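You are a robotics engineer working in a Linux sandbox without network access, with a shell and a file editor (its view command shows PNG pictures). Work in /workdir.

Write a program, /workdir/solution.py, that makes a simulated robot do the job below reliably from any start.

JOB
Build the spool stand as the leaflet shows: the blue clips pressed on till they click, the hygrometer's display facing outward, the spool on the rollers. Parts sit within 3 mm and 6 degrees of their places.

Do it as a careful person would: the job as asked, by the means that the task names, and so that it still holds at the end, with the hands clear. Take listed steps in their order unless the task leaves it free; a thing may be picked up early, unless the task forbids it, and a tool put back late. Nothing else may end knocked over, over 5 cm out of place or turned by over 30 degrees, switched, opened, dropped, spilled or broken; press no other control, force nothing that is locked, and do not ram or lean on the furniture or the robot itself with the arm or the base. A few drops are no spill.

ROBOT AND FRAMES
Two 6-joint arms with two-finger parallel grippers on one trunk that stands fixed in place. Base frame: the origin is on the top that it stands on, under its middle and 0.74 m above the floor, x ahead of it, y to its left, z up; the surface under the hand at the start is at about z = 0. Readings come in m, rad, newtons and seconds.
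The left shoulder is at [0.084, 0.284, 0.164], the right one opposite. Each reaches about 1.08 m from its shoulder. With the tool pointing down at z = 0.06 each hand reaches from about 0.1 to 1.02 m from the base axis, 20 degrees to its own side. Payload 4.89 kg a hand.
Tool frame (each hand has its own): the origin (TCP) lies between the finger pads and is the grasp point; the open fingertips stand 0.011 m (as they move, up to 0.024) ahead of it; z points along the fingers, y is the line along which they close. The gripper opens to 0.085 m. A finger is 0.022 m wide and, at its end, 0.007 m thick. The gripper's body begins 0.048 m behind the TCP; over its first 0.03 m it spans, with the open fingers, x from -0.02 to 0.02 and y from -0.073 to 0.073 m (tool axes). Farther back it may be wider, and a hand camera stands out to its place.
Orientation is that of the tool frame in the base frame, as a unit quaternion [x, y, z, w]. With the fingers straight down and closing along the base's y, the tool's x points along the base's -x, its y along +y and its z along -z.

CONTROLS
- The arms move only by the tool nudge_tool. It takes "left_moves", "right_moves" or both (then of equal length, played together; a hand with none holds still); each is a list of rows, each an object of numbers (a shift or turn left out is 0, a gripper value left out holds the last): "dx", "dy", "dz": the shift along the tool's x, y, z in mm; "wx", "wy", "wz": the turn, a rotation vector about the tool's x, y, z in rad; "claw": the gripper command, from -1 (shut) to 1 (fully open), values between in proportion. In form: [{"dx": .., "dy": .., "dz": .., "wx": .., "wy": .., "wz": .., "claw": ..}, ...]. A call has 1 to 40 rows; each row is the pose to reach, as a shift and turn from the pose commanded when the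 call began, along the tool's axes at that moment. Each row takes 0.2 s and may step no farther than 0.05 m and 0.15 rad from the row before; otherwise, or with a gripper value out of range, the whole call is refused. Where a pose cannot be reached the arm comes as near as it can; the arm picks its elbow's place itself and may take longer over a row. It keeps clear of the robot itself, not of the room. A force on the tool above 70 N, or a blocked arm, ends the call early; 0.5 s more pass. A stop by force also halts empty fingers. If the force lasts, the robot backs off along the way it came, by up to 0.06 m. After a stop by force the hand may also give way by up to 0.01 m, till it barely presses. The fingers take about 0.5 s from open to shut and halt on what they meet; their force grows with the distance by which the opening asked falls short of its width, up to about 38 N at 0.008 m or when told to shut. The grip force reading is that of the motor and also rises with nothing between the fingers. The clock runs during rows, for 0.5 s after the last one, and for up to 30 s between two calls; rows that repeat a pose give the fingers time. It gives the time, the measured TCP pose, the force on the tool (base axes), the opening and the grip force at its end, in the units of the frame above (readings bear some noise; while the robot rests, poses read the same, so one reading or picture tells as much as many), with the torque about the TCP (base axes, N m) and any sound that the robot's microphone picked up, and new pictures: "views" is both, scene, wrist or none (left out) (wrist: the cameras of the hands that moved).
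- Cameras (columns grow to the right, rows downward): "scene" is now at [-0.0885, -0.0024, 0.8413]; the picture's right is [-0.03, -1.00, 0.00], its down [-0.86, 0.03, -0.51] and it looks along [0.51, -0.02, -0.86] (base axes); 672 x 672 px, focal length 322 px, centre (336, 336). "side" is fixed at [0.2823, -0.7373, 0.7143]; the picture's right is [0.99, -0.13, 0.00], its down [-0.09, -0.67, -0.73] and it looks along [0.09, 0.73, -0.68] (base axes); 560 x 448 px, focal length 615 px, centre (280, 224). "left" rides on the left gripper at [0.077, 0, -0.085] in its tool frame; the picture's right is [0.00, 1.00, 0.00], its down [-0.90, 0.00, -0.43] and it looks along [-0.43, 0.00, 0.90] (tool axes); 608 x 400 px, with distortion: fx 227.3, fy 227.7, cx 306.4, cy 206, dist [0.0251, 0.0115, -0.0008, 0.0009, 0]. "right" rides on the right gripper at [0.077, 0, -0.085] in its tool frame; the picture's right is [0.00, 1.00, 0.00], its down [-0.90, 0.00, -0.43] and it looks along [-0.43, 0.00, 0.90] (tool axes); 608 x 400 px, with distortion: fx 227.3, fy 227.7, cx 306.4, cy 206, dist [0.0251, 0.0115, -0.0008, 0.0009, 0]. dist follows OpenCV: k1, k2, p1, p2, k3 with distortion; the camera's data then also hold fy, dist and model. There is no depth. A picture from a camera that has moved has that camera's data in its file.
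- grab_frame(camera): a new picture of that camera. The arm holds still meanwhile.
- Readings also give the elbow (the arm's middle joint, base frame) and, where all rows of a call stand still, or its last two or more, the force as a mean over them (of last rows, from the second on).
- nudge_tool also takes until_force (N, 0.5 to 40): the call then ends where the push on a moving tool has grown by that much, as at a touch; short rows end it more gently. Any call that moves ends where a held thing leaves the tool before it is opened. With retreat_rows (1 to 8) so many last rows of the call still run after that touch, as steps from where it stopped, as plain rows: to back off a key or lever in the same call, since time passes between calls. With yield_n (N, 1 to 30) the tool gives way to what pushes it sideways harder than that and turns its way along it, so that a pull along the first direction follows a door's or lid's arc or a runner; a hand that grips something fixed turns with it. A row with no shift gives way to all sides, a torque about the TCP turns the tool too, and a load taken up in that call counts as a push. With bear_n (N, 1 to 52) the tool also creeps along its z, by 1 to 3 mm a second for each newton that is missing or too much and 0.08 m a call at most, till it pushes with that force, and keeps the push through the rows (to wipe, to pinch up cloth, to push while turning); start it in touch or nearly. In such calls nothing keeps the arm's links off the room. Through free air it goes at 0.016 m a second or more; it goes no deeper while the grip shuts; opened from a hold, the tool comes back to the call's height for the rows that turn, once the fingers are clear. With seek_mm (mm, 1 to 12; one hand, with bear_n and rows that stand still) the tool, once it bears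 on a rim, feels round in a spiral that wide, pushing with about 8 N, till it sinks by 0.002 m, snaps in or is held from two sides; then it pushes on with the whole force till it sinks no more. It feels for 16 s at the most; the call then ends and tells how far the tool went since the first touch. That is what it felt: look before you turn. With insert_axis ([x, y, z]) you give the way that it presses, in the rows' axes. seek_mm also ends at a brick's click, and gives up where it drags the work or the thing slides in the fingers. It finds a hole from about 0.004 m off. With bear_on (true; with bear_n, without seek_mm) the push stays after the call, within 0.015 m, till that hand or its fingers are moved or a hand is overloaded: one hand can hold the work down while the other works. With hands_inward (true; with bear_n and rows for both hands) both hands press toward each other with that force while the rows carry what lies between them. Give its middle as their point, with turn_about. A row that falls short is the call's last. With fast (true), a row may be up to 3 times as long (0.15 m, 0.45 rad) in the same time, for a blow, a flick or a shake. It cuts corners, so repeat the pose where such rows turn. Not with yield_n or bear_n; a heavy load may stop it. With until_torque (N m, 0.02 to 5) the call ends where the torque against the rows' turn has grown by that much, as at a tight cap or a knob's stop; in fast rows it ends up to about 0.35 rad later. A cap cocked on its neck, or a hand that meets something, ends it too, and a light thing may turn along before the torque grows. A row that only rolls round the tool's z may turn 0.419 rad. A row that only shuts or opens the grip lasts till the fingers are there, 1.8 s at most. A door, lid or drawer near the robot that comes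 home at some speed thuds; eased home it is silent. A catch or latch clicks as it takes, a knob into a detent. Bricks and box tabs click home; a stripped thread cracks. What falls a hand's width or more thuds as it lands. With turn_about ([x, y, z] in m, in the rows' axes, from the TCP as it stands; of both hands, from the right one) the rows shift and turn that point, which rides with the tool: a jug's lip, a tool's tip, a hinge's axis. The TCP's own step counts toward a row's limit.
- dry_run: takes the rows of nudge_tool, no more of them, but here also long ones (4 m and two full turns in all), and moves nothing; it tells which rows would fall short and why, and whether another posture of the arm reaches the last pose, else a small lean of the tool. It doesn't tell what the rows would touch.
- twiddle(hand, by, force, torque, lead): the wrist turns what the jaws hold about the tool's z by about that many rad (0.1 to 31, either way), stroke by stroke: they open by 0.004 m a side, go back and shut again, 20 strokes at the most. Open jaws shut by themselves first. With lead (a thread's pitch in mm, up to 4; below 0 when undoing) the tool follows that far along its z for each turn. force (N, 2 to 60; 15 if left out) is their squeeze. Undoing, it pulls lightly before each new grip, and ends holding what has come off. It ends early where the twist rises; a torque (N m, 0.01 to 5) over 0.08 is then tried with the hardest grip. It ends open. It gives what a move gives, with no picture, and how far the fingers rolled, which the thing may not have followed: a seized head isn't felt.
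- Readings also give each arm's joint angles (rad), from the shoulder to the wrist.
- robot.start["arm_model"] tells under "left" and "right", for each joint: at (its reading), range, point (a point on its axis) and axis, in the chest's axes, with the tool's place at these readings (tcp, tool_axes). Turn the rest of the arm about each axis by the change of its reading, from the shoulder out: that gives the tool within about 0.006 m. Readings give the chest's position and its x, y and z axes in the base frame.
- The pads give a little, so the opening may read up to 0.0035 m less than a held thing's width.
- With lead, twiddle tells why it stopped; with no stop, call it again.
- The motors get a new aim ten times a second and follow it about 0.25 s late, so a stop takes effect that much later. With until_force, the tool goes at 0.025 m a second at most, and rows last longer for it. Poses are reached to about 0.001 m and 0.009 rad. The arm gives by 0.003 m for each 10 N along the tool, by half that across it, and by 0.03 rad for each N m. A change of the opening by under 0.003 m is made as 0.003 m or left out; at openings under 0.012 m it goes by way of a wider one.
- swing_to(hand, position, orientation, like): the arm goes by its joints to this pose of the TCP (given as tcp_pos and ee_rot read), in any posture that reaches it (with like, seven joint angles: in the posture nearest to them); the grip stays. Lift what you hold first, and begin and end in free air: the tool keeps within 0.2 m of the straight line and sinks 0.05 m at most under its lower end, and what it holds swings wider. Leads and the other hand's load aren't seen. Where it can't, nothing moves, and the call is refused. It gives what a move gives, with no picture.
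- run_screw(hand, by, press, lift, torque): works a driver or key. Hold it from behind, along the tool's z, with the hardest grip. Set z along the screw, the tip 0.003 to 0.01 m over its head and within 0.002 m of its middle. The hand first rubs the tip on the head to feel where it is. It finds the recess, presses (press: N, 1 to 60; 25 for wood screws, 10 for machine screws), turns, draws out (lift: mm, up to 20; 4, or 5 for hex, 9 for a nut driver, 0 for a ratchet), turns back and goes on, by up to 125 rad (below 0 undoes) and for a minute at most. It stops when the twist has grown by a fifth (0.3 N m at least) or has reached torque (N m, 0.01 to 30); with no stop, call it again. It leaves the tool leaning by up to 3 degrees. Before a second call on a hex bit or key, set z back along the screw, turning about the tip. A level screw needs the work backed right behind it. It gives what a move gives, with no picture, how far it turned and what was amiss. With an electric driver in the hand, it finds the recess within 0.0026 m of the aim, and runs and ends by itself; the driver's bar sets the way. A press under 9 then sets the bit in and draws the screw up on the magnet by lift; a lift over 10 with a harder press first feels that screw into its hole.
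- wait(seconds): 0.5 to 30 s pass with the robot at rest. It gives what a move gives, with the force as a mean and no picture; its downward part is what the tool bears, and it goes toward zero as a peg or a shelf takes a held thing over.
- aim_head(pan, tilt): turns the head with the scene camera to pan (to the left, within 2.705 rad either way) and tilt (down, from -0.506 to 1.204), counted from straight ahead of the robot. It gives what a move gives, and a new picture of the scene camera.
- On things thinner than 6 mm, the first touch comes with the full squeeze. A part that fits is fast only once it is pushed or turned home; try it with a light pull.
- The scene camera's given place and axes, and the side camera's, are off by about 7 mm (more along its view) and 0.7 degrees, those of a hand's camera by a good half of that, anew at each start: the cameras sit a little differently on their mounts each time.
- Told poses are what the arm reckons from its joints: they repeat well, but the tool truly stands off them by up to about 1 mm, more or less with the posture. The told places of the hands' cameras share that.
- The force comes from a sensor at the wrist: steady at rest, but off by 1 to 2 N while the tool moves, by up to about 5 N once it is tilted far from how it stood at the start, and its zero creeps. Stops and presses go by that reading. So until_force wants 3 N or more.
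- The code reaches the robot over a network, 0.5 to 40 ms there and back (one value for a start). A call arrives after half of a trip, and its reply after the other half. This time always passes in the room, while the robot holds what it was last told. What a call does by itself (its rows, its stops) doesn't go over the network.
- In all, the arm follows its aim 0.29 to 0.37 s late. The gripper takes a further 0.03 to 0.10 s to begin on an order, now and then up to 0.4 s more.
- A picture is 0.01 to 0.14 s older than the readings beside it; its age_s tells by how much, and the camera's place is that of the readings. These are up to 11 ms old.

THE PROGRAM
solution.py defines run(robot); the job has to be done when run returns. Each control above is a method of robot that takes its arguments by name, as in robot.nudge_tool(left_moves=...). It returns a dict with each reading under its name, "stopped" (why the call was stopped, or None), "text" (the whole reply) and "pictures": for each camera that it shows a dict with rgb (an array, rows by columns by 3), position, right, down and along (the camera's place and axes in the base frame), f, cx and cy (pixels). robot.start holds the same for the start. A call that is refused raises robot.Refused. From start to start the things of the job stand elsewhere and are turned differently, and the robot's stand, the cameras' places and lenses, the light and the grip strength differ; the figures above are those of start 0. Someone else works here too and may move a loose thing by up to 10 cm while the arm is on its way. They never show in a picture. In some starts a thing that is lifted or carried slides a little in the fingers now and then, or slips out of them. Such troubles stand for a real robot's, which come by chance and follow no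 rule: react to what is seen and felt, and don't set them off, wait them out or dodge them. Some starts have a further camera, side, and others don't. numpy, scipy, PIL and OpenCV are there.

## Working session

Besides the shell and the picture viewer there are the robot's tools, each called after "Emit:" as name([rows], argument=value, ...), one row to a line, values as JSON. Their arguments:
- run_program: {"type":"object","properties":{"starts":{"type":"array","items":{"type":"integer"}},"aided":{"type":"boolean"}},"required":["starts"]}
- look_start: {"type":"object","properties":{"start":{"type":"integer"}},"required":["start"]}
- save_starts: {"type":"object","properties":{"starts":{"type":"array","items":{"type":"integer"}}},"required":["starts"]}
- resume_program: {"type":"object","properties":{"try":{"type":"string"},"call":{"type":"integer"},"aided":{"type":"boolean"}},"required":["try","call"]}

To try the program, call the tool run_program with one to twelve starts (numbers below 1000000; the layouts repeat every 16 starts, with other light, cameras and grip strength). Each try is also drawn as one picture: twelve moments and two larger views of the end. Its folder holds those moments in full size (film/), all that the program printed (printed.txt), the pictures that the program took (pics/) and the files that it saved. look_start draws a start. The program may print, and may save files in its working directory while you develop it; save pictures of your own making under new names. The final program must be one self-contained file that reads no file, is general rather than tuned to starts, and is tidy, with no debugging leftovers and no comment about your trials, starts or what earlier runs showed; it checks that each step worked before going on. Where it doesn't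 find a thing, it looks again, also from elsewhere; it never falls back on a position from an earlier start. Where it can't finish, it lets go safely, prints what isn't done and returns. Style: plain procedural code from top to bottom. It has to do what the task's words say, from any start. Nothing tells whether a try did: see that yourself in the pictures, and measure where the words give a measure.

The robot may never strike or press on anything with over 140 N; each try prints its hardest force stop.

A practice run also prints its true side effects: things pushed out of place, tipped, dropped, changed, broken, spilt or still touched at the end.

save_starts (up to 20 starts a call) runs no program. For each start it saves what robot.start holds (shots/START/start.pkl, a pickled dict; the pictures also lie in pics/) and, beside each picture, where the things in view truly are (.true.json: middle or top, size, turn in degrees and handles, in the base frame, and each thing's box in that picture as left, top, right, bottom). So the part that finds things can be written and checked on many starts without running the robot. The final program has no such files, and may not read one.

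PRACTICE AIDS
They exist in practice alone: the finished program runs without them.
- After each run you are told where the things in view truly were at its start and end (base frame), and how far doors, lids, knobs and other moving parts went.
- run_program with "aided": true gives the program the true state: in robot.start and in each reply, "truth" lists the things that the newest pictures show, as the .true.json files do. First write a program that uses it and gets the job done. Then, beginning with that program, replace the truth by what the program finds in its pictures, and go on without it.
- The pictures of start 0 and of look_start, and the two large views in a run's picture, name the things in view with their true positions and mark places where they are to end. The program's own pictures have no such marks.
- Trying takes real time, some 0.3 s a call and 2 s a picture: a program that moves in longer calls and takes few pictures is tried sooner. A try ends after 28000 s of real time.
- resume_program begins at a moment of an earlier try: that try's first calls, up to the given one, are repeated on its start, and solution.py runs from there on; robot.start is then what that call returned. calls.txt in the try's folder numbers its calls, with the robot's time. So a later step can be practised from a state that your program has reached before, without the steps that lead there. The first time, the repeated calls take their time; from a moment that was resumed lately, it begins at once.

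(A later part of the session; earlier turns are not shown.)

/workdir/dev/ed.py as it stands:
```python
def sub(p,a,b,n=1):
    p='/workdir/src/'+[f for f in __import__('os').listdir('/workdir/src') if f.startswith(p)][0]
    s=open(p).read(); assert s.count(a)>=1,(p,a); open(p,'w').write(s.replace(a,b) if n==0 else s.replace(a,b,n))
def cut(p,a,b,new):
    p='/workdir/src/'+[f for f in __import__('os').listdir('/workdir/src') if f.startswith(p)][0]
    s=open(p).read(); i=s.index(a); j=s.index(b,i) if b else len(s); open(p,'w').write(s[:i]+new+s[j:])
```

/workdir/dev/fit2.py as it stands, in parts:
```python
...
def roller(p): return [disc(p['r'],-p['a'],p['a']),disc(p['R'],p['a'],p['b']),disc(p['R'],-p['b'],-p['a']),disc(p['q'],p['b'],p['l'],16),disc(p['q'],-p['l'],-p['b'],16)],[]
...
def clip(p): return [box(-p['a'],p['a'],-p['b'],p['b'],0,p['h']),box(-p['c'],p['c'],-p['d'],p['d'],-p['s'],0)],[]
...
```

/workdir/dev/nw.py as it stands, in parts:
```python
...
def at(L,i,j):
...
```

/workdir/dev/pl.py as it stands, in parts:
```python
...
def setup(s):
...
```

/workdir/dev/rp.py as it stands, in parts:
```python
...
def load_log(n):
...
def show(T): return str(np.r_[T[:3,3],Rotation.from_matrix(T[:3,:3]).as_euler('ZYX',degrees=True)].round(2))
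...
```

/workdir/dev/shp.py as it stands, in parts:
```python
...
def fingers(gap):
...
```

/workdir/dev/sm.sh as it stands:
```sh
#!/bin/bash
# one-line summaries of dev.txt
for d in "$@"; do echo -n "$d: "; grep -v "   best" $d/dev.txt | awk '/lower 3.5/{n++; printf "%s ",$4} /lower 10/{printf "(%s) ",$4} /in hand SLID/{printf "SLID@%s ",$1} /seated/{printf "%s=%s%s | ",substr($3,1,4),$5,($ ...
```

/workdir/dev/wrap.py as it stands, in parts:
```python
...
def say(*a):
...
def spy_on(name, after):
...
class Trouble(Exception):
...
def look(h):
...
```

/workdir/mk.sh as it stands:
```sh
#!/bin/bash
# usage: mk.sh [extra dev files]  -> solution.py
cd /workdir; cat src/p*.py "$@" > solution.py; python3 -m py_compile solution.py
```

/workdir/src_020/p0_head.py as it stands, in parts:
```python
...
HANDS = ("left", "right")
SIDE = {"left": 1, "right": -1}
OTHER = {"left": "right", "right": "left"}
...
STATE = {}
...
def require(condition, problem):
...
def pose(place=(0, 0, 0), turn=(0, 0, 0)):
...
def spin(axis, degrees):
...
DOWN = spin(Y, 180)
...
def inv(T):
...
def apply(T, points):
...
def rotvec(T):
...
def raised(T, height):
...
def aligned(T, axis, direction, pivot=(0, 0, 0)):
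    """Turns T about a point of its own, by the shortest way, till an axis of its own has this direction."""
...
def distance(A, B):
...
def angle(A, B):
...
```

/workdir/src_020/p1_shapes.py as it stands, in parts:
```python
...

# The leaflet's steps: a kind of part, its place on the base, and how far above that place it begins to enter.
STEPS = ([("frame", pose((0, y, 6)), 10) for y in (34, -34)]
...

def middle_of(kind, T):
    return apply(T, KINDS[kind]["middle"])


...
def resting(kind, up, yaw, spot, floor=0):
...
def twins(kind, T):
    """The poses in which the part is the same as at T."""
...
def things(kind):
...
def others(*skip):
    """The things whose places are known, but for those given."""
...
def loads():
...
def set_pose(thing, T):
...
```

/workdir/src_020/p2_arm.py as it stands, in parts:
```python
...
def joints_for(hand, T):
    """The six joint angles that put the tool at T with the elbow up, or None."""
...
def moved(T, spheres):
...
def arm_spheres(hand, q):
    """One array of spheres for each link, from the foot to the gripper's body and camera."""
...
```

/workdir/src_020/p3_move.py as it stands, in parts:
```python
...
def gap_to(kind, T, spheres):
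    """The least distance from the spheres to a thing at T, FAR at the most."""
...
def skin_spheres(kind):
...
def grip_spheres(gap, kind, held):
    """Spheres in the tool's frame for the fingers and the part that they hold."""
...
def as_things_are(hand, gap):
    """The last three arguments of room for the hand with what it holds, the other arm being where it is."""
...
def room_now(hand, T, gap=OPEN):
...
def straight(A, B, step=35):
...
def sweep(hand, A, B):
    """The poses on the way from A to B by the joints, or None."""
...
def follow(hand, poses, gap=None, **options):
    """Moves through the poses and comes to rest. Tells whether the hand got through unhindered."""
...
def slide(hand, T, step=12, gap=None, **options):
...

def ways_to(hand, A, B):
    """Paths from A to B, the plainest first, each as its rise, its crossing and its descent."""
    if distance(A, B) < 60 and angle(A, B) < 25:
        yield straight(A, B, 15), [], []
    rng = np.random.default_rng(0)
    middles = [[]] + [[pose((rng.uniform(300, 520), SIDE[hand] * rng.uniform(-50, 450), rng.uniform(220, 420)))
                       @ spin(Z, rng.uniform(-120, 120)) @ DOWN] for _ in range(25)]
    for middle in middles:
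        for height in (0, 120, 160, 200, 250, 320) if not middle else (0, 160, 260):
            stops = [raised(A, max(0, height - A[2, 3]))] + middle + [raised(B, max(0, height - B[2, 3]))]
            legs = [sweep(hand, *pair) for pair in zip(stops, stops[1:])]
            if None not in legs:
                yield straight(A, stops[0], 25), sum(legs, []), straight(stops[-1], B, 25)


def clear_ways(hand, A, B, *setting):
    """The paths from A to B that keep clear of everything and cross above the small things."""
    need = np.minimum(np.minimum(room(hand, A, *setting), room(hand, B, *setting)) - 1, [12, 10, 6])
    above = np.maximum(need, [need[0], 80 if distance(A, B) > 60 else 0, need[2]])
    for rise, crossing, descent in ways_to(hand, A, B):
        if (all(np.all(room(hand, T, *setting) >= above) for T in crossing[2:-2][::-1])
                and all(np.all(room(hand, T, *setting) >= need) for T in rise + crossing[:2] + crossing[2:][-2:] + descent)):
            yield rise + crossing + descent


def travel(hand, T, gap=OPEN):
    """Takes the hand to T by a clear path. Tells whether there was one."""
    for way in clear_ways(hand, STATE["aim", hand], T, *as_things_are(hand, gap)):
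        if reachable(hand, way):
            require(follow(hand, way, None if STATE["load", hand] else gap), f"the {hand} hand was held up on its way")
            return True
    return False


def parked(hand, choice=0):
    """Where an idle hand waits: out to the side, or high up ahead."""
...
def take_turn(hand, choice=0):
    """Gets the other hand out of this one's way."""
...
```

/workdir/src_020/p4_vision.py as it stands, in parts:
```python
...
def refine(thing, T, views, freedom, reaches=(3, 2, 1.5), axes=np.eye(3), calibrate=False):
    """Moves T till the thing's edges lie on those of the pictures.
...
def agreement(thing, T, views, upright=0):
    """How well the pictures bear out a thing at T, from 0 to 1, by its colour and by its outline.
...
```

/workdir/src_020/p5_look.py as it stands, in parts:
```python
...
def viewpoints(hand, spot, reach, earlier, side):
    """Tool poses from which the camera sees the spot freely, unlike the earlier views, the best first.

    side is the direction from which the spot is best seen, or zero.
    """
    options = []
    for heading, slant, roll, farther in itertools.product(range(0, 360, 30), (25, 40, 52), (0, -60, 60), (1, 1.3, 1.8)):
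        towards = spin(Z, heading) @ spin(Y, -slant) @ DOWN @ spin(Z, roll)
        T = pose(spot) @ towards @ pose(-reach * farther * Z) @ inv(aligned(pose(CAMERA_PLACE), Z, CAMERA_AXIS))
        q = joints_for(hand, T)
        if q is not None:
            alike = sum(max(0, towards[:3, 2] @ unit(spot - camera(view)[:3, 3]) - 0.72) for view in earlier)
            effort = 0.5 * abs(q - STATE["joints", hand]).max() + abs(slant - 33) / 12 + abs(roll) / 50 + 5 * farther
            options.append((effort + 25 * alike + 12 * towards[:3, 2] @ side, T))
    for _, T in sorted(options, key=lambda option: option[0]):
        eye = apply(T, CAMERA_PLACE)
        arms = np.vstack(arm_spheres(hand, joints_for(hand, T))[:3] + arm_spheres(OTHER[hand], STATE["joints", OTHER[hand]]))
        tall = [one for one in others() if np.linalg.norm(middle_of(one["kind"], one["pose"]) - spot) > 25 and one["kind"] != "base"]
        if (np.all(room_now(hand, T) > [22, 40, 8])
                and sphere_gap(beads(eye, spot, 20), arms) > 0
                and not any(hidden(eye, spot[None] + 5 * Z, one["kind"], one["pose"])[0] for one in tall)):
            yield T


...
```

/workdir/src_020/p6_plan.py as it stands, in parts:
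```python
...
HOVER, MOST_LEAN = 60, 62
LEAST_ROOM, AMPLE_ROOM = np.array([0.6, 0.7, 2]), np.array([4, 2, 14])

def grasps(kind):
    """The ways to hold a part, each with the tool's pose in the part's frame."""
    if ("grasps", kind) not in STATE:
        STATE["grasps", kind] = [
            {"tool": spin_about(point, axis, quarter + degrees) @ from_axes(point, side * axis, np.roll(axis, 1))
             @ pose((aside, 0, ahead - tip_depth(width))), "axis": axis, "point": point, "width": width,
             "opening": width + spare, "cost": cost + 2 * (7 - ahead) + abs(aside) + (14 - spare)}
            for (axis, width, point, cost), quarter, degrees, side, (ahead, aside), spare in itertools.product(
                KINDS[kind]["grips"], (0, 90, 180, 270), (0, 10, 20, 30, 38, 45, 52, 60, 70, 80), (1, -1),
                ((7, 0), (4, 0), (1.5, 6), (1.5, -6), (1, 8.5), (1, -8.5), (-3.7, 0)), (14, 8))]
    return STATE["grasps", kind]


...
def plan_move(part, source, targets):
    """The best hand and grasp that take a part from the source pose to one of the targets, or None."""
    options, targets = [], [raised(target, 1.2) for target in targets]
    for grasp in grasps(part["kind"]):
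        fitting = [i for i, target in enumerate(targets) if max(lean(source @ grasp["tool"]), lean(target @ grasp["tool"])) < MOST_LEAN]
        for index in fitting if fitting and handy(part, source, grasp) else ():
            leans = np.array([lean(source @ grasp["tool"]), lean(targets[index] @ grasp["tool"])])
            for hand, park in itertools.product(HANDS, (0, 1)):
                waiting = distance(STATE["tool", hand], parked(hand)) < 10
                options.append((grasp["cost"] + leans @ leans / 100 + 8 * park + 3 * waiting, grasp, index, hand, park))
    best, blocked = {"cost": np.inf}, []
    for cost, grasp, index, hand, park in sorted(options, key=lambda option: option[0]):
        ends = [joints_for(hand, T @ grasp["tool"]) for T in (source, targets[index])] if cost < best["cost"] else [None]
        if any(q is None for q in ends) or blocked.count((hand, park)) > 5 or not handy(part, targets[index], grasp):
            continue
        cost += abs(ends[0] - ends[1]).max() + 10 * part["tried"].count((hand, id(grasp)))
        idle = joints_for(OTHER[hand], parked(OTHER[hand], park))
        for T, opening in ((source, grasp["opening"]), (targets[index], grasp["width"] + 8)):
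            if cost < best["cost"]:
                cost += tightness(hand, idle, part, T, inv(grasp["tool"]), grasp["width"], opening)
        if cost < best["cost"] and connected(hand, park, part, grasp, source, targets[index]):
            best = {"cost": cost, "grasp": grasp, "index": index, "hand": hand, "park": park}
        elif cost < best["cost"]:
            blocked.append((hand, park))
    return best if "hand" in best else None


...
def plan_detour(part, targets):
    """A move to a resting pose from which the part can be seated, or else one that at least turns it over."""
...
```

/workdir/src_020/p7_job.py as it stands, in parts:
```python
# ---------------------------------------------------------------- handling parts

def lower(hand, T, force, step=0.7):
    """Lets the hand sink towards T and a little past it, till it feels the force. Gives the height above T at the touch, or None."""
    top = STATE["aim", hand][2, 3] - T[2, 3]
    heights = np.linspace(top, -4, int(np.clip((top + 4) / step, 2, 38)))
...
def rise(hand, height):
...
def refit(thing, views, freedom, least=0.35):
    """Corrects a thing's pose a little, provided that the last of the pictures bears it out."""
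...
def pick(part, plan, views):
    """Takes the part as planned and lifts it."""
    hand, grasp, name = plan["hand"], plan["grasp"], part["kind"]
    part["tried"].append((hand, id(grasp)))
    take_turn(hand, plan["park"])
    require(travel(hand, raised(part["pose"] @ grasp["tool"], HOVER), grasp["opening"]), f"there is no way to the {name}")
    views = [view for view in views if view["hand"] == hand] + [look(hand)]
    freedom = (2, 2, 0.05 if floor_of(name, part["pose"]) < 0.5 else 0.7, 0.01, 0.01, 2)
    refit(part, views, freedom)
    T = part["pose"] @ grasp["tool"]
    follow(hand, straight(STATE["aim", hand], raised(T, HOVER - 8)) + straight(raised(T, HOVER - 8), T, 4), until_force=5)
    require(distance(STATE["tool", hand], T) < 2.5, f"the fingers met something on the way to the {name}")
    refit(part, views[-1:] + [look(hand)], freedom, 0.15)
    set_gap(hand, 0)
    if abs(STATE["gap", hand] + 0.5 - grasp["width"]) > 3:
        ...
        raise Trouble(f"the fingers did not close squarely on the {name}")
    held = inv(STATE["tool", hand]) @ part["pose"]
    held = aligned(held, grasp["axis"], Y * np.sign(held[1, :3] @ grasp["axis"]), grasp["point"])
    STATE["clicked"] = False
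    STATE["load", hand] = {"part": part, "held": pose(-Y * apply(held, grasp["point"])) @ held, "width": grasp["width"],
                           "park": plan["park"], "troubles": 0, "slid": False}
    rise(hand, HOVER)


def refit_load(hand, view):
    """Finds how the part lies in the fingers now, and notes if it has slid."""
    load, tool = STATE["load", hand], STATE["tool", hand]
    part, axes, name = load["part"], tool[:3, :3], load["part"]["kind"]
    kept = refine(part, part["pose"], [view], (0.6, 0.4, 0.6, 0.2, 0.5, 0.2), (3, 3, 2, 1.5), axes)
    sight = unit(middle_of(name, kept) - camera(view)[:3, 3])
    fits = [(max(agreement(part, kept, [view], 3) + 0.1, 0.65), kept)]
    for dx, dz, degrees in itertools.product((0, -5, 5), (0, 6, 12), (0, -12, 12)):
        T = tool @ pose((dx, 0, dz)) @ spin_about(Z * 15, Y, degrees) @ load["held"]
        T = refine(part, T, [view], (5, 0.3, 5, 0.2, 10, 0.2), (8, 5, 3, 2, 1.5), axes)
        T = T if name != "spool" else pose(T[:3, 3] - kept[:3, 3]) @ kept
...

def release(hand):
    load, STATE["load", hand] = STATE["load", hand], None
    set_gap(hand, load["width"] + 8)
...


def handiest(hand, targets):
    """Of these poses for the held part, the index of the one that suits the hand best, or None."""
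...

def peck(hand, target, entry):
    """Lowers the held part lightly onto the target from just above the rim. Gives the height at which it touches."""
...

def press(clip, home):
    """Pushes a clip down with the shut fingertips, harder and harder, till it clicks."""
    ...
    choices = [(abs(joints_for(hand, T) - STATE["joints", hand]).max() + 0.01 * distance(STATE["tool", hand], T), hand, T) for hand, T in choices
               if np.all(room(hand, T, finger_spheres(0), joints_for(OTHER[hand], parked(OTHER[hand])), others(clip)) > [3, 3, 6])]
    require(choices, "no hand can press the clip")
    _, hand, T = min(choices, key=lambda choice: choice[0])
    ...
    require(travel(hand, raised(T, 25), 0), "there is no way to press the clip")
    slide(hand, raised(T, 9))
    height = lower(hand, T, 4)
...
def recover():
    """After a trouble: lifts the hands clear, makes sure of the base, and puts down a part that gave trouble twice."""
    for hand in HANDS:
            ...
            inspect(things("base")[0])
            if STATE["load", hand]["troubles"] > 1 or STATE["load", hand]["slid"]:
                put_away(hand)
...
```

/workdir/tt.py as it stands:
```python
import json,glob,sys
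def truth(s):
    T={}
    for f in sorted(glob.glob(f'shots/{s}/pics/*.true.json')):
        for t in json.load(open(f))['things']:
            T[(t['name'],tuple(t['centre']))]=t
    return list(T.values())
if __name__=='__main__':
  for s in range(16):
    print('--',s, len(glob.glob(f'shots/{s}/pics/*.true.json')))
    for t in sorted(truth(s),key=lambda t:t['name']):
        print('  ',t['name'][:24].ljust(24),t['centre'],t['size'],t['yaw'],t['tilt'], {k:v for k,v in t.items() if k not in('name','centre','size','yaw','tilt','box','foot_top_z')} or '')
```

```bash
cd /workdir && cat > /tmp/sim.py <<'E'
import numpy as np, cv2
S=np.mgrid[-35:36,-35:36].transpose(1,2,0)/10
rng=np.random.default_rng(0)
def run(err,sx,sy,p,w,k,blur):
    c=(1+(S[...,0]/sx)**2+(S[...,1]/sy)**2)**-p
    for n in range(1,200):
        a=S.reshape(-1,2)[cv2.GaussianBlur(c,(0,0),blur).argmax()]+rng.uniform(-.5,.5,2)
        if np.all(abs(a-err)<0.28) and rng.random()<.8: return n
        c=c*(1-w*np.exp(-((S-a-rng.normal(0,.1,2))**2).sum(-1)/(2*k*k)))
    return 200
def spiral(err):
    for n in range(200):
        t=np.radians(137.5*(n%32)); a=.3*np.sqrt(n%32)*np.array([np.cos(t),np.sin(t)])+rng.uniform(-.5,.5,2)
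        if np.all(abs(a-err)<0.28) and rng.random()<.8: return n+1
    return 200
E=[(0,0),(.4,.3),(.8,.4),(0,.9),(1.3,.3),(2,.4),(1,1.2)]
def rep(name,f): print(name,' '.join(f"{np.mean(r):5.1f}/{np.mean(np.array(r)>60):.2f}" for r in ([f(np.array(e)) for _ in range(150)] for e in E)),flush=True)
rep('spiral            ',spiral)
for P in ((.9,.6,2.2,.75,.3,3),(.9,.6,2.2,.9,.3,3),(.9,.6,1.8,.8,.3,3),(1.2,.7,2,.8,.28,3),(1,.7,2,.7,.25,3)): rep(P,lambda e:run(e,*P))
E
python3 /tmp/sim.py
```

```text
spiral              16.7/0.08  26.0/0.13  33.9/0.17  28.6/0.13  49.2/0.30 132.5/0.81  62.6/0.35
(0.9, 0.6, 2.2, 0.75, 0.3, 3)   8.9/0.03  10.8/0.05  24.1/0.07  48.2/0.23  41.4/0.17  82.3/0.49  78.6/0.51
(0.9, 0.6, 2.2, 0.9, 0.3, 3)  18.6/0.09  15.9/0.06  34.8/0.17  46.3/0.20  43.1/0.19  81.5/0.42  83.4/0.51
(0.9, 0.6, 1.8, 0.8, 0.3, 3)  13.9/0.07  18.6/0.07  33.5/0.13  51.1/0.24  43.2/0.17  77.3/0.42  72.2/0.41
(1.2, 0.7, 2, 0.8, 0.28, 3)   9.5/0.03  15.0/0.05  24.2/0.08  47.4/0.21  34.8/0.13  72.0/0.37  77.4/0.43
(1, 0.7, 2, 0.7, 0.25, 3)   5.9/0.02  10.9/0.03  23.6/0.07  37.5/0.12  39.0/0.14  79.9/0.63  76.5/0.53
```

```bash
cd /workdir && cat > /tmp/e1.py <<'E'
exec(open('/workdir/dev/ed.py').read())
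cut('p7','    held = inv(STATE["tool", hand]) @ part["pose"]\n','def release(hand):','''    held = inv(STATE["tool", hand]) @ part["pose"]
    held = aligned(held, grasp["axis"], Y * np.sign(held[1, :3] @ grasp["axis"]), grasp["point"])
    held = pose(-Y * apply(held, grasp["point"])) @ held
    STATE["load", hand] = {"part": part, "taken": held, "held": held, "width": grasp["width"], "park": plan["park"], "troubles": 0}
    STATE["clicked"] = False
    rise(hand, HOVER)


def refit_load(hand, view):
    """Finds how the part lies in the fingers now."""
    load, tool = STATE["load", hand], STATE["tool", hand]
    part, freedom = load["part"], (0.6, 0.4, 0.6, 0.2, 0.5, 0.2)
    fits = [refine(part, tool @ pose(aside * X) @ load["taken"], [view], freedom, (3, 3, 2, 1.5), tool[:3, :3]) for aside in (0, -1.5, 1.5)]
    part["pose"] = max(fits, key=lambda T: agreement(part, T, [view], 3) + 0.08 * (T is fits[0]))
    load["held"] = inv(tool) @ part["pose"]


''')
cut('p7','def peck(hand','def press(','''def line_up(hand, seat, entry):
    """Takes the held part over its seat and looks at both. Gives the part's pose at home."""
    load, base = STATE["load", hand], things("base")[0]
    name = load["part"]["kind"]
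    require(travel(hand, raised(base["pose"] @ seat @ inv(load["held"]), entry + 25)), f"there is no way to the {name}'s place")
    view = look(hand)
    refit_load(hand, view)
    refit(base, [view], (1, 1, 0.01, 0.01, 0.01, 0.5))
    require(handiest(hand, [base["pose"] @ seat]) is not None, f"the {name} cannot be seated as it is held")
    load["troubles"] += 1
    return base["pose"] @ seat


def peck(hand, target, entry, spare):
    """Lowers the held part lightly onto the target, from so much above the rim. Gives the height at which it touches."""
    T, now = target @ inv(STATE["load", hand]["held"]), STATE["aim", hand]
    clear = raised(now, max(0, T[2, 3] + entry + spare - now[2, 3]))
    follow(hand, straight(now, clear, 8) + straight(clear, raised(T, entry + spare), 4), until_force=6)
    height = lower(hand, T, 3.5)
    if height is not None and 2.5 < height < entry - 3:
        height = lower(hand, T, 10)
    require(height is not None, "the part met nothing in its place")
    return height


def feel_slide(hand, home, entry):
    """Touches the rim beside the seat; the height tells how far the part has slid in the fingers. Notes and gives that."""
    load = STATE["load", hand]
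    name = load["part"]["kind"]
    slid = peck(hand, home @ pose(4 * (X if name == "clip" else Y)), entry, LONGEST_SLIDE) - entry
    if abs(slid) < 1.6:
        return 0
    require(name != "clip" and -3 < slid < LONGEST_SLIDE, f"the {name} has slid in the fingers")
    load["taken"] = load["held"] = pose(Z * slid / -STATE["tool", hand][2, 2]) @ load["taken"]
    return slid


def insert(hand, seats, entry):
    """Lowers the held part into its seat. Where it meets the rim instead, it tries the likeliest spot beside that."""
    load = STATE["load", hand]
    name, misses = load["part"]["kind"], 0
    take_turn(hand, load["park"])
    choice = handiest(hand, [things("base")[0]["pose"] @ seat for seat in seats])
    require(choice is not None, f"the {name} cannot be seated as it is held")
    spots = np.mgrid[-35:36, -35:36, 0:1].transpose(1, 2, 3, 0)[:, :, 0] / 10
    for _ in range(MOST_PECKS):
        if not misses:
            home = line_up(hand, seats[choice], entry)
            chances = (1 + np.sum((spots @ (inv(home) @ STATE["tool", hand])[:3, :3] / [1, 0.7, 1]) ** 2, 2)) ** -2
        aside = spots.reshape(-1, 3)[cv2.GaussianBlur(chances, (0, 0), 3).argmax()]
        height = peck(hand, home @ pose(aside) @ spin(Z, 0.05 * np.sqrt(misses) * np.sin(misses)), entry, 3 if misses else LONGEST_SLIDE)
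        if height < 0.5 * entry:
            return release(hand)
        off = (spots - (inv(home) @ load["part"]["pose"])[:3, 3]) * [1, name != "clip", 0]
        chances *= 1 - 0.6 * np.exp(-np.sum(off ** 2, 2) / 0.18)
        doubt = not misses or abs(height - entry) > 2
        misses = 0 if doubt and feel_slide(hand, home, entry) else misses + 1
    raise Trouble(f"the {name} does not go into its place")


def set_down(hand, rest):
    """Stands the held part on the table in this pose."""
    load = STATE["load", hand]
    name, T = load["part"]["kind"], rest @ inv(load["held"])
    require(travel(hand, raised(T, 30)), f"there is no way to put the {name} down")
    follow(hand, straight(STATE["aim", hand], raised(T, LONGEST_SLIDE + 3), 4), until_force=5)
    height = lower(hand, T, 3.5)
    require(height is None or height < LONGEST_SLIDE, f"something is in the way of the {name}")
    release(hand)


''')
sub('p7','''            if STATE["load", hand]["troubles"] > 1 or STATE["load", hand]["slid"]:''','''            if STATE["load", hand]["troubles"] > 1:''')
sub('p7','''makes sure of the base, and puts down a part that gave trouble twice."""''','''makes sure of the base, and puts down a part that has had its try."""''')
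sub('p7','''# ---------------------------------------------------------------- handling parts
''','''# ---------------------------------------------------------------- handling parts

LONGEST_SLIDE, MOST_PECKS = 15, 50

''')
sub('p7','part["tried"].append((hand, id(grasp)))','part["tried"].append((hand, grasp["tool"]))')
sub('p6','10 * part["tried"].count((hand, id(grasp)))','10 * sum(used == hand and angle(tool, grasp["tool"]) < 45 for used, tool in part["tried"])')
cut('p1','# The leaflet\'s steps','def middle_of','''# The leaflet's steps: a kind of part, its place on the base, and how far above that place it meets the rim if it misses.
STEPS = ([("frame", pose((0, y, 6)), 9.4) for y in (34, -34)]
         + [("roller", pose((x, 0, 48)), 21.6) for x in (40, -40)]
         + [("clip", pose((x, y, 60)), 6.2) for y in (34, -34) for x in (40, -40)]
         + [("pod", pose((-96, 0, 6)), 9.4), ("hygrometer", pose((91, -30, 6)), 9.4),
            ("eye", pose((96, 24, 6)) @ spin(Z, 90), 9.4), ("spool", pose((0, 0, 116.8)), 28)])


''')
sub('p3','''    for way in clear_ways(hand, STATE["aim", hand], T, *as_things_are(hand, gap)):
''','''    for way in itertools.islice(clear_ways(hand, STATE["aim", hand], T, *as_things_are(hand, gap)), 8):
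''')
E
python3 /tmp/e1.py; grep -n "slid" src/*.py dev/wrap.py | grep -v "slide("
```

```text
src/p7_job.py:102:    """Touches the rim beside the seat; the height tells how far the part has slid in the fingers. Notes and gives that."""
src/p7_job.py:105:    slid = peck(hand, home @ pose(4 * (X if name == "clip" else Y)), entry, LONGEST_SLIDE) - entry
src/p7_job.py:106:    if abs(slid) < 1.6:
src/p7_job.py:108:    require(name != "clip" and -3 < slid < LONGEST_SLIDE, f"the {name} has slid in the fingers")
src/p7_job.py:109:    load["taken"] = load["held"] = pose(Z * slid / -STATE["tool", hand][2, 2]) @ load["taken"]
src/p7_job.py:110:    return slid
dev/wrap.py:54:    say('  in hand', 'SLID' if STATE['load', h]['slid'] else '', (middle_of(k['kind'], b) - middle_of(k['kind'], a)).round(1), np.degrees(rotvec(b @ inv(a))).round(1), round(agreement(k, k['pose'], [v], 3), 2), near_truth(k))
```

```bash
cd /workdir && cat > /tmp/q.py <<'E'
exec(open('/workdir/dev/nw.py').read().split("if __name__")[0])
L=load_log('runs/020_start11')
for i in range(278,286):
    n,kw,r=L[i]
    if n=='nudge_tool':
        h=[x for x in HANDS if x+'_moves' in kw][0]; print(i,h,len(kw[h+'_moves']),kw.get('until_force'),r['stopped'],np.array(r[h+'_tcp_pos'])*1000,r[h+'_force'],r[h+'_ft_torque'],r.get('heard'))
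    else: print(i,n)
v=at(L,282,283); h=v['hand']; T=STATE['tool',h]; print(show(T))
lf=things('leaflet')[0]; print(show(lf['pose']))
for nm,s in zip(('shoulder','upper','fore','wrist','flange','body'),arm_spheres(h,STATE['joints',h])):
    g=[gap_to('leaflet',lf['pose'],x[None]) for x in s]; print(nm,min(g),apply(inv(T),s[np.argmin(g),:3]),apply(inv(lf['pose']),s[np.argmin(g),:3]))
print([ (t['name'],t['centre'],t['size'],t['yaw'],t.get('tilt')) for t in L[0][2]['truth'] if 'leaflet' in t['name']])
E
python3 /tmp/q.py; ls runs/020_start11; tail -30 runs/020_start11/printed.txt
```

```text
278 left 11 None None [573.1 199.3  90.8] [1.2, 0.6, 2.2] [-0.01, 0.25, -0.08] None
279 grab_frame
280 dry_run
281 left 13 None None [620.1 170.4  89.8] [0.4, 0.4, 1.7] [-0.03, 0.07, -0.02] None
282 grab_frame
283 left 17 5 stopped in row 11 (left hand): the force on the tool changed by as much as was asked; the commanded pose now lies on the row's line, as far along as the tool got [620.2 170.1  52.8] [0.9, -0.4, 1.5] [0.09, 0.13, -0.03] None
284 left 6 None None [619.9 170.3  98. ] [0.9, -0.1, 1.4] [0.04, 0.13, -0.06] None
285 dry_run
[620.28 170.5   52.12  77.43  10.11 179.87]
[645.15 -77.58   0.    -0.27   0.     0.  ]
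shoulder 40 [ 128.86 -601.24   28.56] [-587.55  494.77   -0.  ]
upper 40 [ -35.21 -588.19 -108.74] [-604.37  357.8   164.  ]
fore 40 [  43.77 -409.95 -508.47] [-399.62  464.63  544.06]
wrist 40 [ -12.04 -129.74 -242.32] [-146.85  305.62  292.49]
flange 21.954258267983278 [   0.08   -0.3  -150.33] [-21.05 273.95 200.1 ]
body 11.660250618023213 [-17.88  24.73 -82.33] [ -2.75 239.66 136.36]
[('leaflet', [0.643, -0.077, 0.133], [0.42, 0.193, 0.265], -90.0, 0)]
calls.txt
dev.txt
film
film.png
log.pkl
pics
printed.txt
solution.py
Trying again: the fingers met something on the way to the clip
The spool stand is built.
```

```bash
cd /workdir && cat > /tmp/e2.py <<'E'
exec(open('/workdir/dev/ed.py').read())
sub('p6','np.array([4, 2, 14])','np.array([4, 2, 24])')
sub('p6','(-3.7, 0)), (14, 8))]','(-3.4, 0), (-4.4, 0)), (14, 8))]')
sub('p3','- 1, [12, 10, 6])','- 1, [12, 10, 14])')
sub('p5','room_now(hand, T) > [22, 40, 8]','room_now(hand, T) > [22, 40, 14]')
cut('p7','    require(choices, "no hand can press the clip")','    slide(hand, raised(T, 9))','''    for _, hand, T in sorted(choices, key=lambda choice: choice[0])[:6]:
        take_turn(hand)
        if travel(hand, raised(T, 25), 0):
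            break
    else:
        raise Trouble("no hand can press the clip")
''')
sub('p7','others(clip)) > [3, 3, 6])]','others(clip)) > [3, 3, 14])]')
s=open('/workdir/dev/wrap.py').read()
s=s.replace("'SLID' if STATE['load', h]['slid'] else '', ","")
s+="spy_on('feel_slide', lambda r, h, *a: say('  felt', round(r, 1)))\n"
open('/workdir/dev/wrap.py','w').write(s)
E
python3 /tmp/e2.py; sed -i 's|/in hand SLID/{printf "SLID@%s ",$1}|/  felt/{printf "f%s ",($3=="0"?"":"SLID"$3)}|' dev/sm.sh
cat > dev/fz.py <<'E'
exec(open('/workdir/dev/pl.py').read().split("if __name__")[0])
import warnings; warnings.simplefilter('ignore')
def staged(s,n):
    setup(s); base=things('base')[0]
    for name,seat,entry in STEPS[:n]:
        p=[p for p in things(name) if p['seat'] is None][0]; p['seat']=seat
    set_pose(base,base['pose']); return base
def clear(part,T):
    sk=moved(T,skin_spheres('clip'))
    return all(gap_to(o['kind'],o['pose'],sk)>-1.3 for o in others(part))
def place(rng,base,part,zone):
    for _ in range(2000):
        x,y,f={'mid':(rng.uniform(-25,25),rng.uniform(-25,25),15.4),'under':(rng.choice([-1,1])*rng.uniform(25,55),rng.uniform(-25,25),15.4),
           'ends':(rng.choice([-1,1])*rng.uniform(55,115),rng.uniform(-45,45),15.4),'ledge':(rng.uniform(-60,60),rng.choice([-1,1])*rng.uniform(40,47),15.4),
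           'pocket':(rng.uniform(-110,-82),rng.uniform(-26,26),6),'beside':(rng.uniform(-140,140),rng.uniform(-75,75),0)}[zone]
        up=(Y,Y,-Y,-Y,-Z,X)[rng.integers(6)]
        T=resting('clip',up,rng.uniform(0,360),apply(base['pose'],(x,y,0)),f)
        if clear(part,T): return T,(round(x),round(y),int(up@[1,2,3]))
if __name__=='__main__':
  for zone in sys.argv[2:]:
    rng=np.random.default_rng(1); res=[]; t0=time.time()
    for k in range(int(sys.argv[1])):
        s=int(rng.integers(16)); n=int(rng.integers(4,8)); base=staged(s,n); part=[p for p in things('clip') if p['seat'] is None][0]
        part['pose'],tag=place(rng,base,part,zone); homes=[base['pose']@o for o in twins('clip',STEPS[n][1])]
        p=plan_move(part,part['pose'],homes); w='ok'
        if not p: p,rest=plan_detour(part,homes); w='det' if p else 'FAIL'
        yaw=np.degrees(np.arctan2(*(inv(base['pose'])@part['pose'])[[1,0],0]))%180
        res.append(f"{w}{tag}{yaw:.0f}" if w=='FAIL' else f"{w}{p['grasp']['cost']:.0f}")
    print(zone,round(time.time()-t0),' '.join(res),flush=True)
E
(timeout 560 python3 dev/fz.py 12 mid ends pocket > /tmp/a.txt 2>&1 &) ; timeout 560 python3 dev/fz.py 12 under beside ledge; cat /tmp/a.txt
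```

```text
under 78 FAIL(34, -4, 2)149 FAIL(48, -11, -3)168 det31 FAIL(31, 15, 1)168 FAIL(31, 17, -2)93 FAIL(47, 8, -3)59 FAIL(-29, -6, -2)41 FAIL(-34, 13, -2)50 FAIL(44, 10, 1)83 ok32 FAIL(26, -3, 2)169 FAIL(47, -11, 2)35
beside 39 ok24 ok23 det20 det28 ok24 ok21 ok21 ok21 det17 det6 det6 det29
ledge 78 det25 FAIL(47, 46, 1)152 det34 FAIL(-19, 46, 1)25 det34 det25 det23 det20 FAIL(26, -47, 1)149 det25 det29 FAIL(-1, -45, 1)156
mid 92 det26 FAIL(6, 14, -2)5 FAIL(-18, 16, 1)178 FAIL(17, -11, 1)119 FAIL(8, -13, -2)80 FAIL(-20, 7, -3)59 FAIL(-12, 13, -2)41 FAIL(-11, -9, -2)166 det35 FAIL(15, 7, 2)103 FAIL(5, -11, -2)73 FAIL(-17, 1, 2)151
ends 53 det6 FAIL(-84, 43, -3)168 ok20 ok24 ok21 det29 det23 ok21 det25 ok24 det29 ok20
```

```bash
cd /workdir && cat /tmp/a.txt | tail -1; cat > /tmp/e3.py <<'E'
exec(open('/workdir/dev/ed.py').read())
cut('p3','def ways_to(','def clear_ways(','''def round_the_base(poses, laps):
    """Bends a path so that it runs level and beside the base, not over it, till its end."""
    base, half = things("base")[0]["pose"], np.array([150, 75])
    first, last = (complex(*apply(inv(base), T[:3, 3])[:2] / half) for T in (poses[0], poses[-1]))
    turn = np.log(last / first)
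    curve = first * np.exp(np.linspace(0, turn - 2j * np.pi * laps * np.sign(turn.imag), len(poses)))
    curve /= np.maximum(abs(curve.real), abs(curve.imag)).clip(max=1)
    places = np.column_stack([half[0] * curve.real, half[1] * curve.imag, np.linspace(poses[0][2, 3], poses[-1][2, 3], len(poses))])
    stops = poses[:1] + [pose(place, rotvec(T)) for place, T in zip(apply(base, places), poses)] + poses[-1:]
    return sum((straight(*pair, 45) for pair in zip(stops, stops[1:]) if distance(*pair) > 0.1), [])


def ways_to(hand, A, B):
    """Paths from A to B, the best first, each as its rise, its crossing and its descent.

    A clip is not carried over the stand if that can be helped: the fingers could not get it out from under a roller.
    """
    if distance(A, B) < 60 and angle(A, B) < 25:
        yield straight(A, B, 15), [], []
    for laps, height in itertools.product((0, 1), (120, 160)) if "clip" in [part["kind"] for part in loads()] else ():
        a, b = (raised(T, max(0, height - T[2, 3])) for T in (A, B))
        crossing = sweep(hand, a, b)
        if crossing:
            yield straight(A, a, 25), round_the_base([a] + crossing, laps), straight(b, B, 25)
    rng = np.random.default_rng(0)
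    middles = [[]] + [[pose((rng.uniform(300, 520), SIDE[hand] * rng.uniform(-50, 450), rng.uniform(220, 420)))
                       @ spin(Z, rng.uniform(-120, 120)) @ DOWN] for _ in range(25)]
    for middle in middles:
        for height in (0, 120, 160, 200, 250, 320) if not middle else (0, 160, 260):
            stops = [raised(A, max(0, height - A[2, 3]))] + middle + [raised(B, max(0, height - B[2, 3]))]
            legs = [sweep(hand, *pair) for pair in zip(stops, stops[1:])]
            if None not in legs:
                yield straight(A, stops[0], 25), sum(legs, []), straight(stops[-1], B, 25)


''')
E
python3 /tmp/e3.py
cat > dev/rw.py <<'E'
exec(open('/workdir/dev/fz.py').read().split("if __name__")[0])
for s in map(int,sys.argv[1:]):
    base=staged(s,4); out=[]; t0=time.time()
    for name,seat,entry in STEPS[4:8]:
        loose=[p for p in things(name) if p['seat'] is None]
        if not loose: continue
        part=min(loose,key=lambda p:distance(p['pose'],base['pose']@seat)); homes=[base['pose']@o for o in twins(name,seat)]
        p=plan_move(part,part['pose'],homes); tag=''
        if p is None:
            p,rest=plan_detour(part,homes); tag='D'
            if p: part['pose']=rest; p=plan_move(part,rest,homes)
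        if p:
            h=p['hand']; g=p['grasp']; A=raised(part['pose']@g['tool'],HOVER); B=raised(homes[p['index']]@g['tool'],31)
            STATE['load',h]={'part':part}
            setting=(grip_spheres(g['width'],'clip',inv(g['tool'])),joints_for(OTHER[h],parked(OTHER[h],p['park'])),others(part))
            way=next(clear_ways(h,A,B,*setting)); STATE['load',h]=None
            P=np.array([T[:3,3] for T in [A]+way]); Q=apply(inv(base['pose']),P); seg=np.linalg.norm(np.diff(P,axis=0),axis=1)
            over=(abs(Q[1:,0])<125)&(abs(Q[1:,1])<52); flat=np.linalg.norm(np.diff(P[:,:2],axis=0),axis=1)
            step=max(angle(a,b) for a,b in zip(way,way[1:]))
            out.append(f"{tag}{h[0]}{p['park'] or ''}/{p['cost']:.0f} n{len(way)} L{seg.sum():.0f} over{flat[over].sum():.0f} z{P[:,2].max():.0f}"+(' STEP' if step>8.5 or seg.max()>49 else ''))
        else: out.append('FAIL')
        part['seat']=seat; set_pose(base,base['pose'])
    print(s,round(time.time()-t0),' | '.join(out),flush=True)
E
(python3 dev/rw.py 0 1 2 3 4 5 6 7 > /tmp/b.txt 2>&1 &); python3 dev/rw.py 8 9 10 11 12 13 14 15; sleep 20; cat /tmp/b.txt
```

```text
ends 53 det6 FAIL(-84, 43, -3)168 ok20 ok24 ok21 det29 det23 ok21 det25 ok24 det29 ok20
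Traceback (most recent call last):
  File "/workdir/dev/rw.py", line 1, in <module>
    exec(open('/workdir/dev/fz.py').read().split("if __name__")[0])
    ~~~~^^^^^^^^^^^^^^^^^^^^^^^^^^^^^^^^^^^^^^^^^^^^^^^^^^^^^^^^^^^
  File "<string>", line 1
    exec(open('/workdir/dev/pl.py').read().split("
                                                 ^
SyntaxError: unterminated string literal (detected at line 1)Traceback (most recent call last):
  File "/workdir/dev/rw.py", line 1, in <module>
    exec(open('/workdir/dev/fz.py').read().split("if __name__")[0])
    ~~~~^^^^^^^^^^^^^^^^^^^^^^^^^^^^^^^^^^^^^^^^^^^^^^^^^^^^^^^^^^^
  File "<string>", line 1
    exec(open('/workdir/dev/pl.py').read().split("
                                                 ^
SyntaxError: unterminated string literal (detected at line 1)
```

```bash
cd /workdir && ps aux | grep fz.py | head -3; cat /tmp/a.txt | tail -1; sed -i "1s/.*/exec(open('\/workdir\/dev\/fz.py').read().rsplit('\\\\nif __name__',1)[0])/" dev/rw.py; head -1 dev/rw.py; (python3 dev/rw.py 0 1 2 3 4 5 6 7 > /tmp/b.txt 2>&1 &); python3 dev/rw.py 8 9 10 11 12 13 14 15; sleep 20; cat /tmp/b.txt
```

```text
agent     4788  0.0  0.0   4320  2656 ?        S    02:29   0:00 grep fz.py
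pocket 124 det31 det23 det24 det31 det24 det29 det31 FAIL(-101, 4, -3)74 det24 FAIL(-94, -9, -3)48 det23 det24
exec(open('/workdir/dev/fz.py').read().rsplit('\nif __name__',1)[0])
8 11 l/70 n29 L817 over0 z120 | Dr/68 n29 L632 over0 z160 | l/68 n22 L304 over0 z120 | Dr/68 n24 L424 over115 z120
9 20 r/68 n26 L236 over115 z120 | Dl/67 n34 L936 over115 z160 | r/68 n24 L345 over115 z120 | r/68 n26 L658 over115 z120
10 5 r/68 n23 L416 over115 z120 | l/68 n24 L370 over115 z120 | l/68 n27 L244 over0 z120 | l/71 n26 L368 over0 z160
11 7 l/67 n17 L288 over0 z160 STEP | l/68 n26 L217 over0 z120 | r/73 n27 L580 over113 z120 | Dr/70 n27 L512 over114 z120
12 11 r/69 n34 L780 over115 z160 | r/68 n25 L461 over115 z120 | r/68 n23 L300 over0 z120 | Dr/68 n22 L192 over0 z120
13 22 Dr/67 n23 L524 over0 z160 | r/68 n61 L1309 over386 z383 | l/88 n34 L904 over99 z341 | l/71 n43 L999 over122 z383
14 16 Dl/68 n36 L953 over115 z160 | l/68 n22 L420 over115 z120 | l/69 n30 L652 over294 z228 | Dl/68 n25 L168 over0 z120
15 12 l/68 n23 L409 over115 z120 | l/68 n27 L333 over115 z120 | l/68 n20 L314 over0 z160 | Dr/67 n25 L487 over115 z160
0 4 r/68 n21 L232 over0 z160 | l/69 n26 L545 over0 z120 | l/68 n35 L557 over114 z228 | l/67 n32 L843 over115 z120
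1 5 l/71 n32 L371 over113 z160 | r/68 n24 L583 over0 z160 | r/68 n20 L301 over0 z120 | l/68 n23 L401 over0 z160
2 6 l/71 n25 L422 over113 z160 | l/68 n28 L589 over115 z120 | r/71 n19 L287 over0 z120 | r1/76 n26 L386 over0 z120
3 5 l/69 n25 L372 over116 z120 | l/68 n21 L483 over0 z160 | l/68 n24 L475 over115 z120 | r/68 n23 L527 over115 z160
4 56 r/75 n27 L378 over113 z160 | l/67 n24 L640 over115 z120 | l/67 n23 L246 over0 z120 | Dl/73 n33 L899 over58 z383
5 22 Dr/68 n27 L587 over0 z160 | l/68 n27 L672 over115 z160 | Dr/68 n26 L453 over115 z160 | Dr/67 n23 L470 over115 z120
6 12 Dr1/77 n29 L653 over131 z160 | l/68 n37 L1062 over119 z341 | r/67 n23 L404 over0 z160 | l/67 n25 L572 over0 z160
7 8 l/68 n23 L158 over115 z120 | Dl/72 n29 L401 over113 z160 | l/68 n25 L178 over0 z120 | r/67 n20 L261 over0 z120
```

```bash
cd /workdir && cat > /tmp/e3.py <<'E'
exec(open('/workdir/dev/ed.py').read())
cut('p3','def round_the_base(','def ways_to(','''def round_the_base(poses, laps):
    """Bends a path so that the fingertips run level and beside the base, and come over it only from its nearer long side."""
    base, tip, half = things("base")[0]["pose"], pose(22 * Z), np.array([150, 75, 1])
    ends = [apply(inv(base) @ T, 22 * Z) / half for T in (poses[0], poses[-1])]
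    first, last = (complex(x, y if max(abs(x), abs(y)) > 1 else np.copysign(1, y)) for x, y, _ in ends)
    turn = np.log(last / first)
    curve = first * np.exp(np.linspace(0, turn - 2j * np.pi * laps * np.sign(turn.imag), len(poses)))
    curve /= np.maximum(abs(curve.real), abs(curve.imag)).clip(max=1)
    places = apply(base, half * np.column_stack([curve.real, curve.imag, np.linspace(ends[0][2], ends[1][2], len(poses))]))
    stops = poses[:1] + [pose(place, rotvec(T)) @ inv(tip) for place, T in zip(places, poses)] + poses[-1:]
    return sum((straight(*pair, 40) for pair in zip(stops, stops[1:]) if distance(*pair) + angle(*pair) > 0.1), [])


''')
s=open('/workdir/dev/rw.py').read().replace("P=np.array([T[:3,3] for T in [A]+way])","P=np.array([apply(T,22*Z) for T in [A]+way])")
open('/workdir/dev/rw.py','w').write(s)
E
python3 /tmp/e3.py; (python3 dev/rw.py 0 1 2 3 5 6 7 > /tmp/b.txt 2>&1 &); python3 dev/rw.py 8 9 10 11 12 13 14 15; sleep 5; cat /tmp/b.txt
```

```text
8 10 l/70 n30 L846 over36 z104 | Dr/68 n30 L710 over36 z146 | l/68 n22 L310 over36 z106 | Dr/68 n23 L219 over23 z106
9 19 r/68 n25 L215 over23 z106 | Dl/67 n22 L664 over126 z146 | r/68 n23 L432 over23 z106 | r/68 n23 L470 over23 z106
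10 5 r/68 n23 L542 over23 z106 | l/68 n24 L542 over23 z106 | l/68 n27 L228 over36 z106 | l/71 n26 L383 over36 z149
11 8 l/67 n18 L239 over36 z106 | l/68 n26 L253 over36 z106 | r/73 n31 L828 over46 z109 | Dr/70 n28 L658 over46 z106
12 11 r/69 n31 L535 over23 z106 | r/68 n28 L464 over91 z186 | r/68 n23 L311 over36 z106 | Dr/68 n22 L201 over36 z106
13 21 Dr/67 n21 L464 over36 z106 | r/68 n21 L240 over23 z106 | l/88 n34 L914 over128 z319 | l/71 n43 L1014 over146 z361
14 16 Dl/68 n28 L672 over23 z106 | l/68 n25 L606 over23 z106 | l/69 n20 L210 over36 z106 | Dl/68 n25 L169 over36 z106
15 11 l/68 n27 L720 over23 z106 | l/68 n26 L420 over23 z106 | l/68 n18 L244 over36 z106 | Dr/67 n22 L197 over23 z106
0 4 r/68 n19 L168 over36 z106 | l/69 n26 L560 over36 z104 | l/68 n35 L567 over82 z206 | l/67 n26 L690 over23 z106
1 5 l/71 n31 L466 over46 z149 | r/68 n24 L586 over36 z146 | r/68 n20 L319 over36 z106 | l/68 n21 L339 over36 z106
2 6 l/71 n24 L530 over46 z149 | l/68 n27 L441 over23 z106 | r/71 n56 L807 over169 z206 | r1/76 n26 L385 over36 z106
3 5 l/69 n24 L182 over23 z104 | l/68 n24 L370 over96 z186 | l/68 n23 L273 over23 z106 | r/68 n23 L573 over90 z186
5 22 Dr/68 n32 L899 over36 z146 | l/68 n24 L598 over90 z186 | Dr/68 n23 L206 over23 z106 | Dr/67 n22 L258 over23 z106
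6 11 Dr1/77 n29 L644 over113 z146 | l/68 n37 L1046 over144 z319 | r/67 n21 L360 over36 z106 | l/67 n23 L497 over36 z106
7 7 l/68 n22 L232 over23 z106 | Dl/72 n28 L246 over46 z149 | l/68 n27 L241 over36 z146 | r/67 n20 L268 over36 z106
```

```bash
cd /workdir && python3 - <<'E'
exec(open('/workdir/dev/ed.py').read())
sub('p3','itertools.product((0, 1), (120, 160))','itertools.product((0, 1), (120, 160, 220))')
E
./mk.sh dev/wrap.py && python3 -m pyflakes solution.py 2>/dev/null | head
```

```text
(no output)
```

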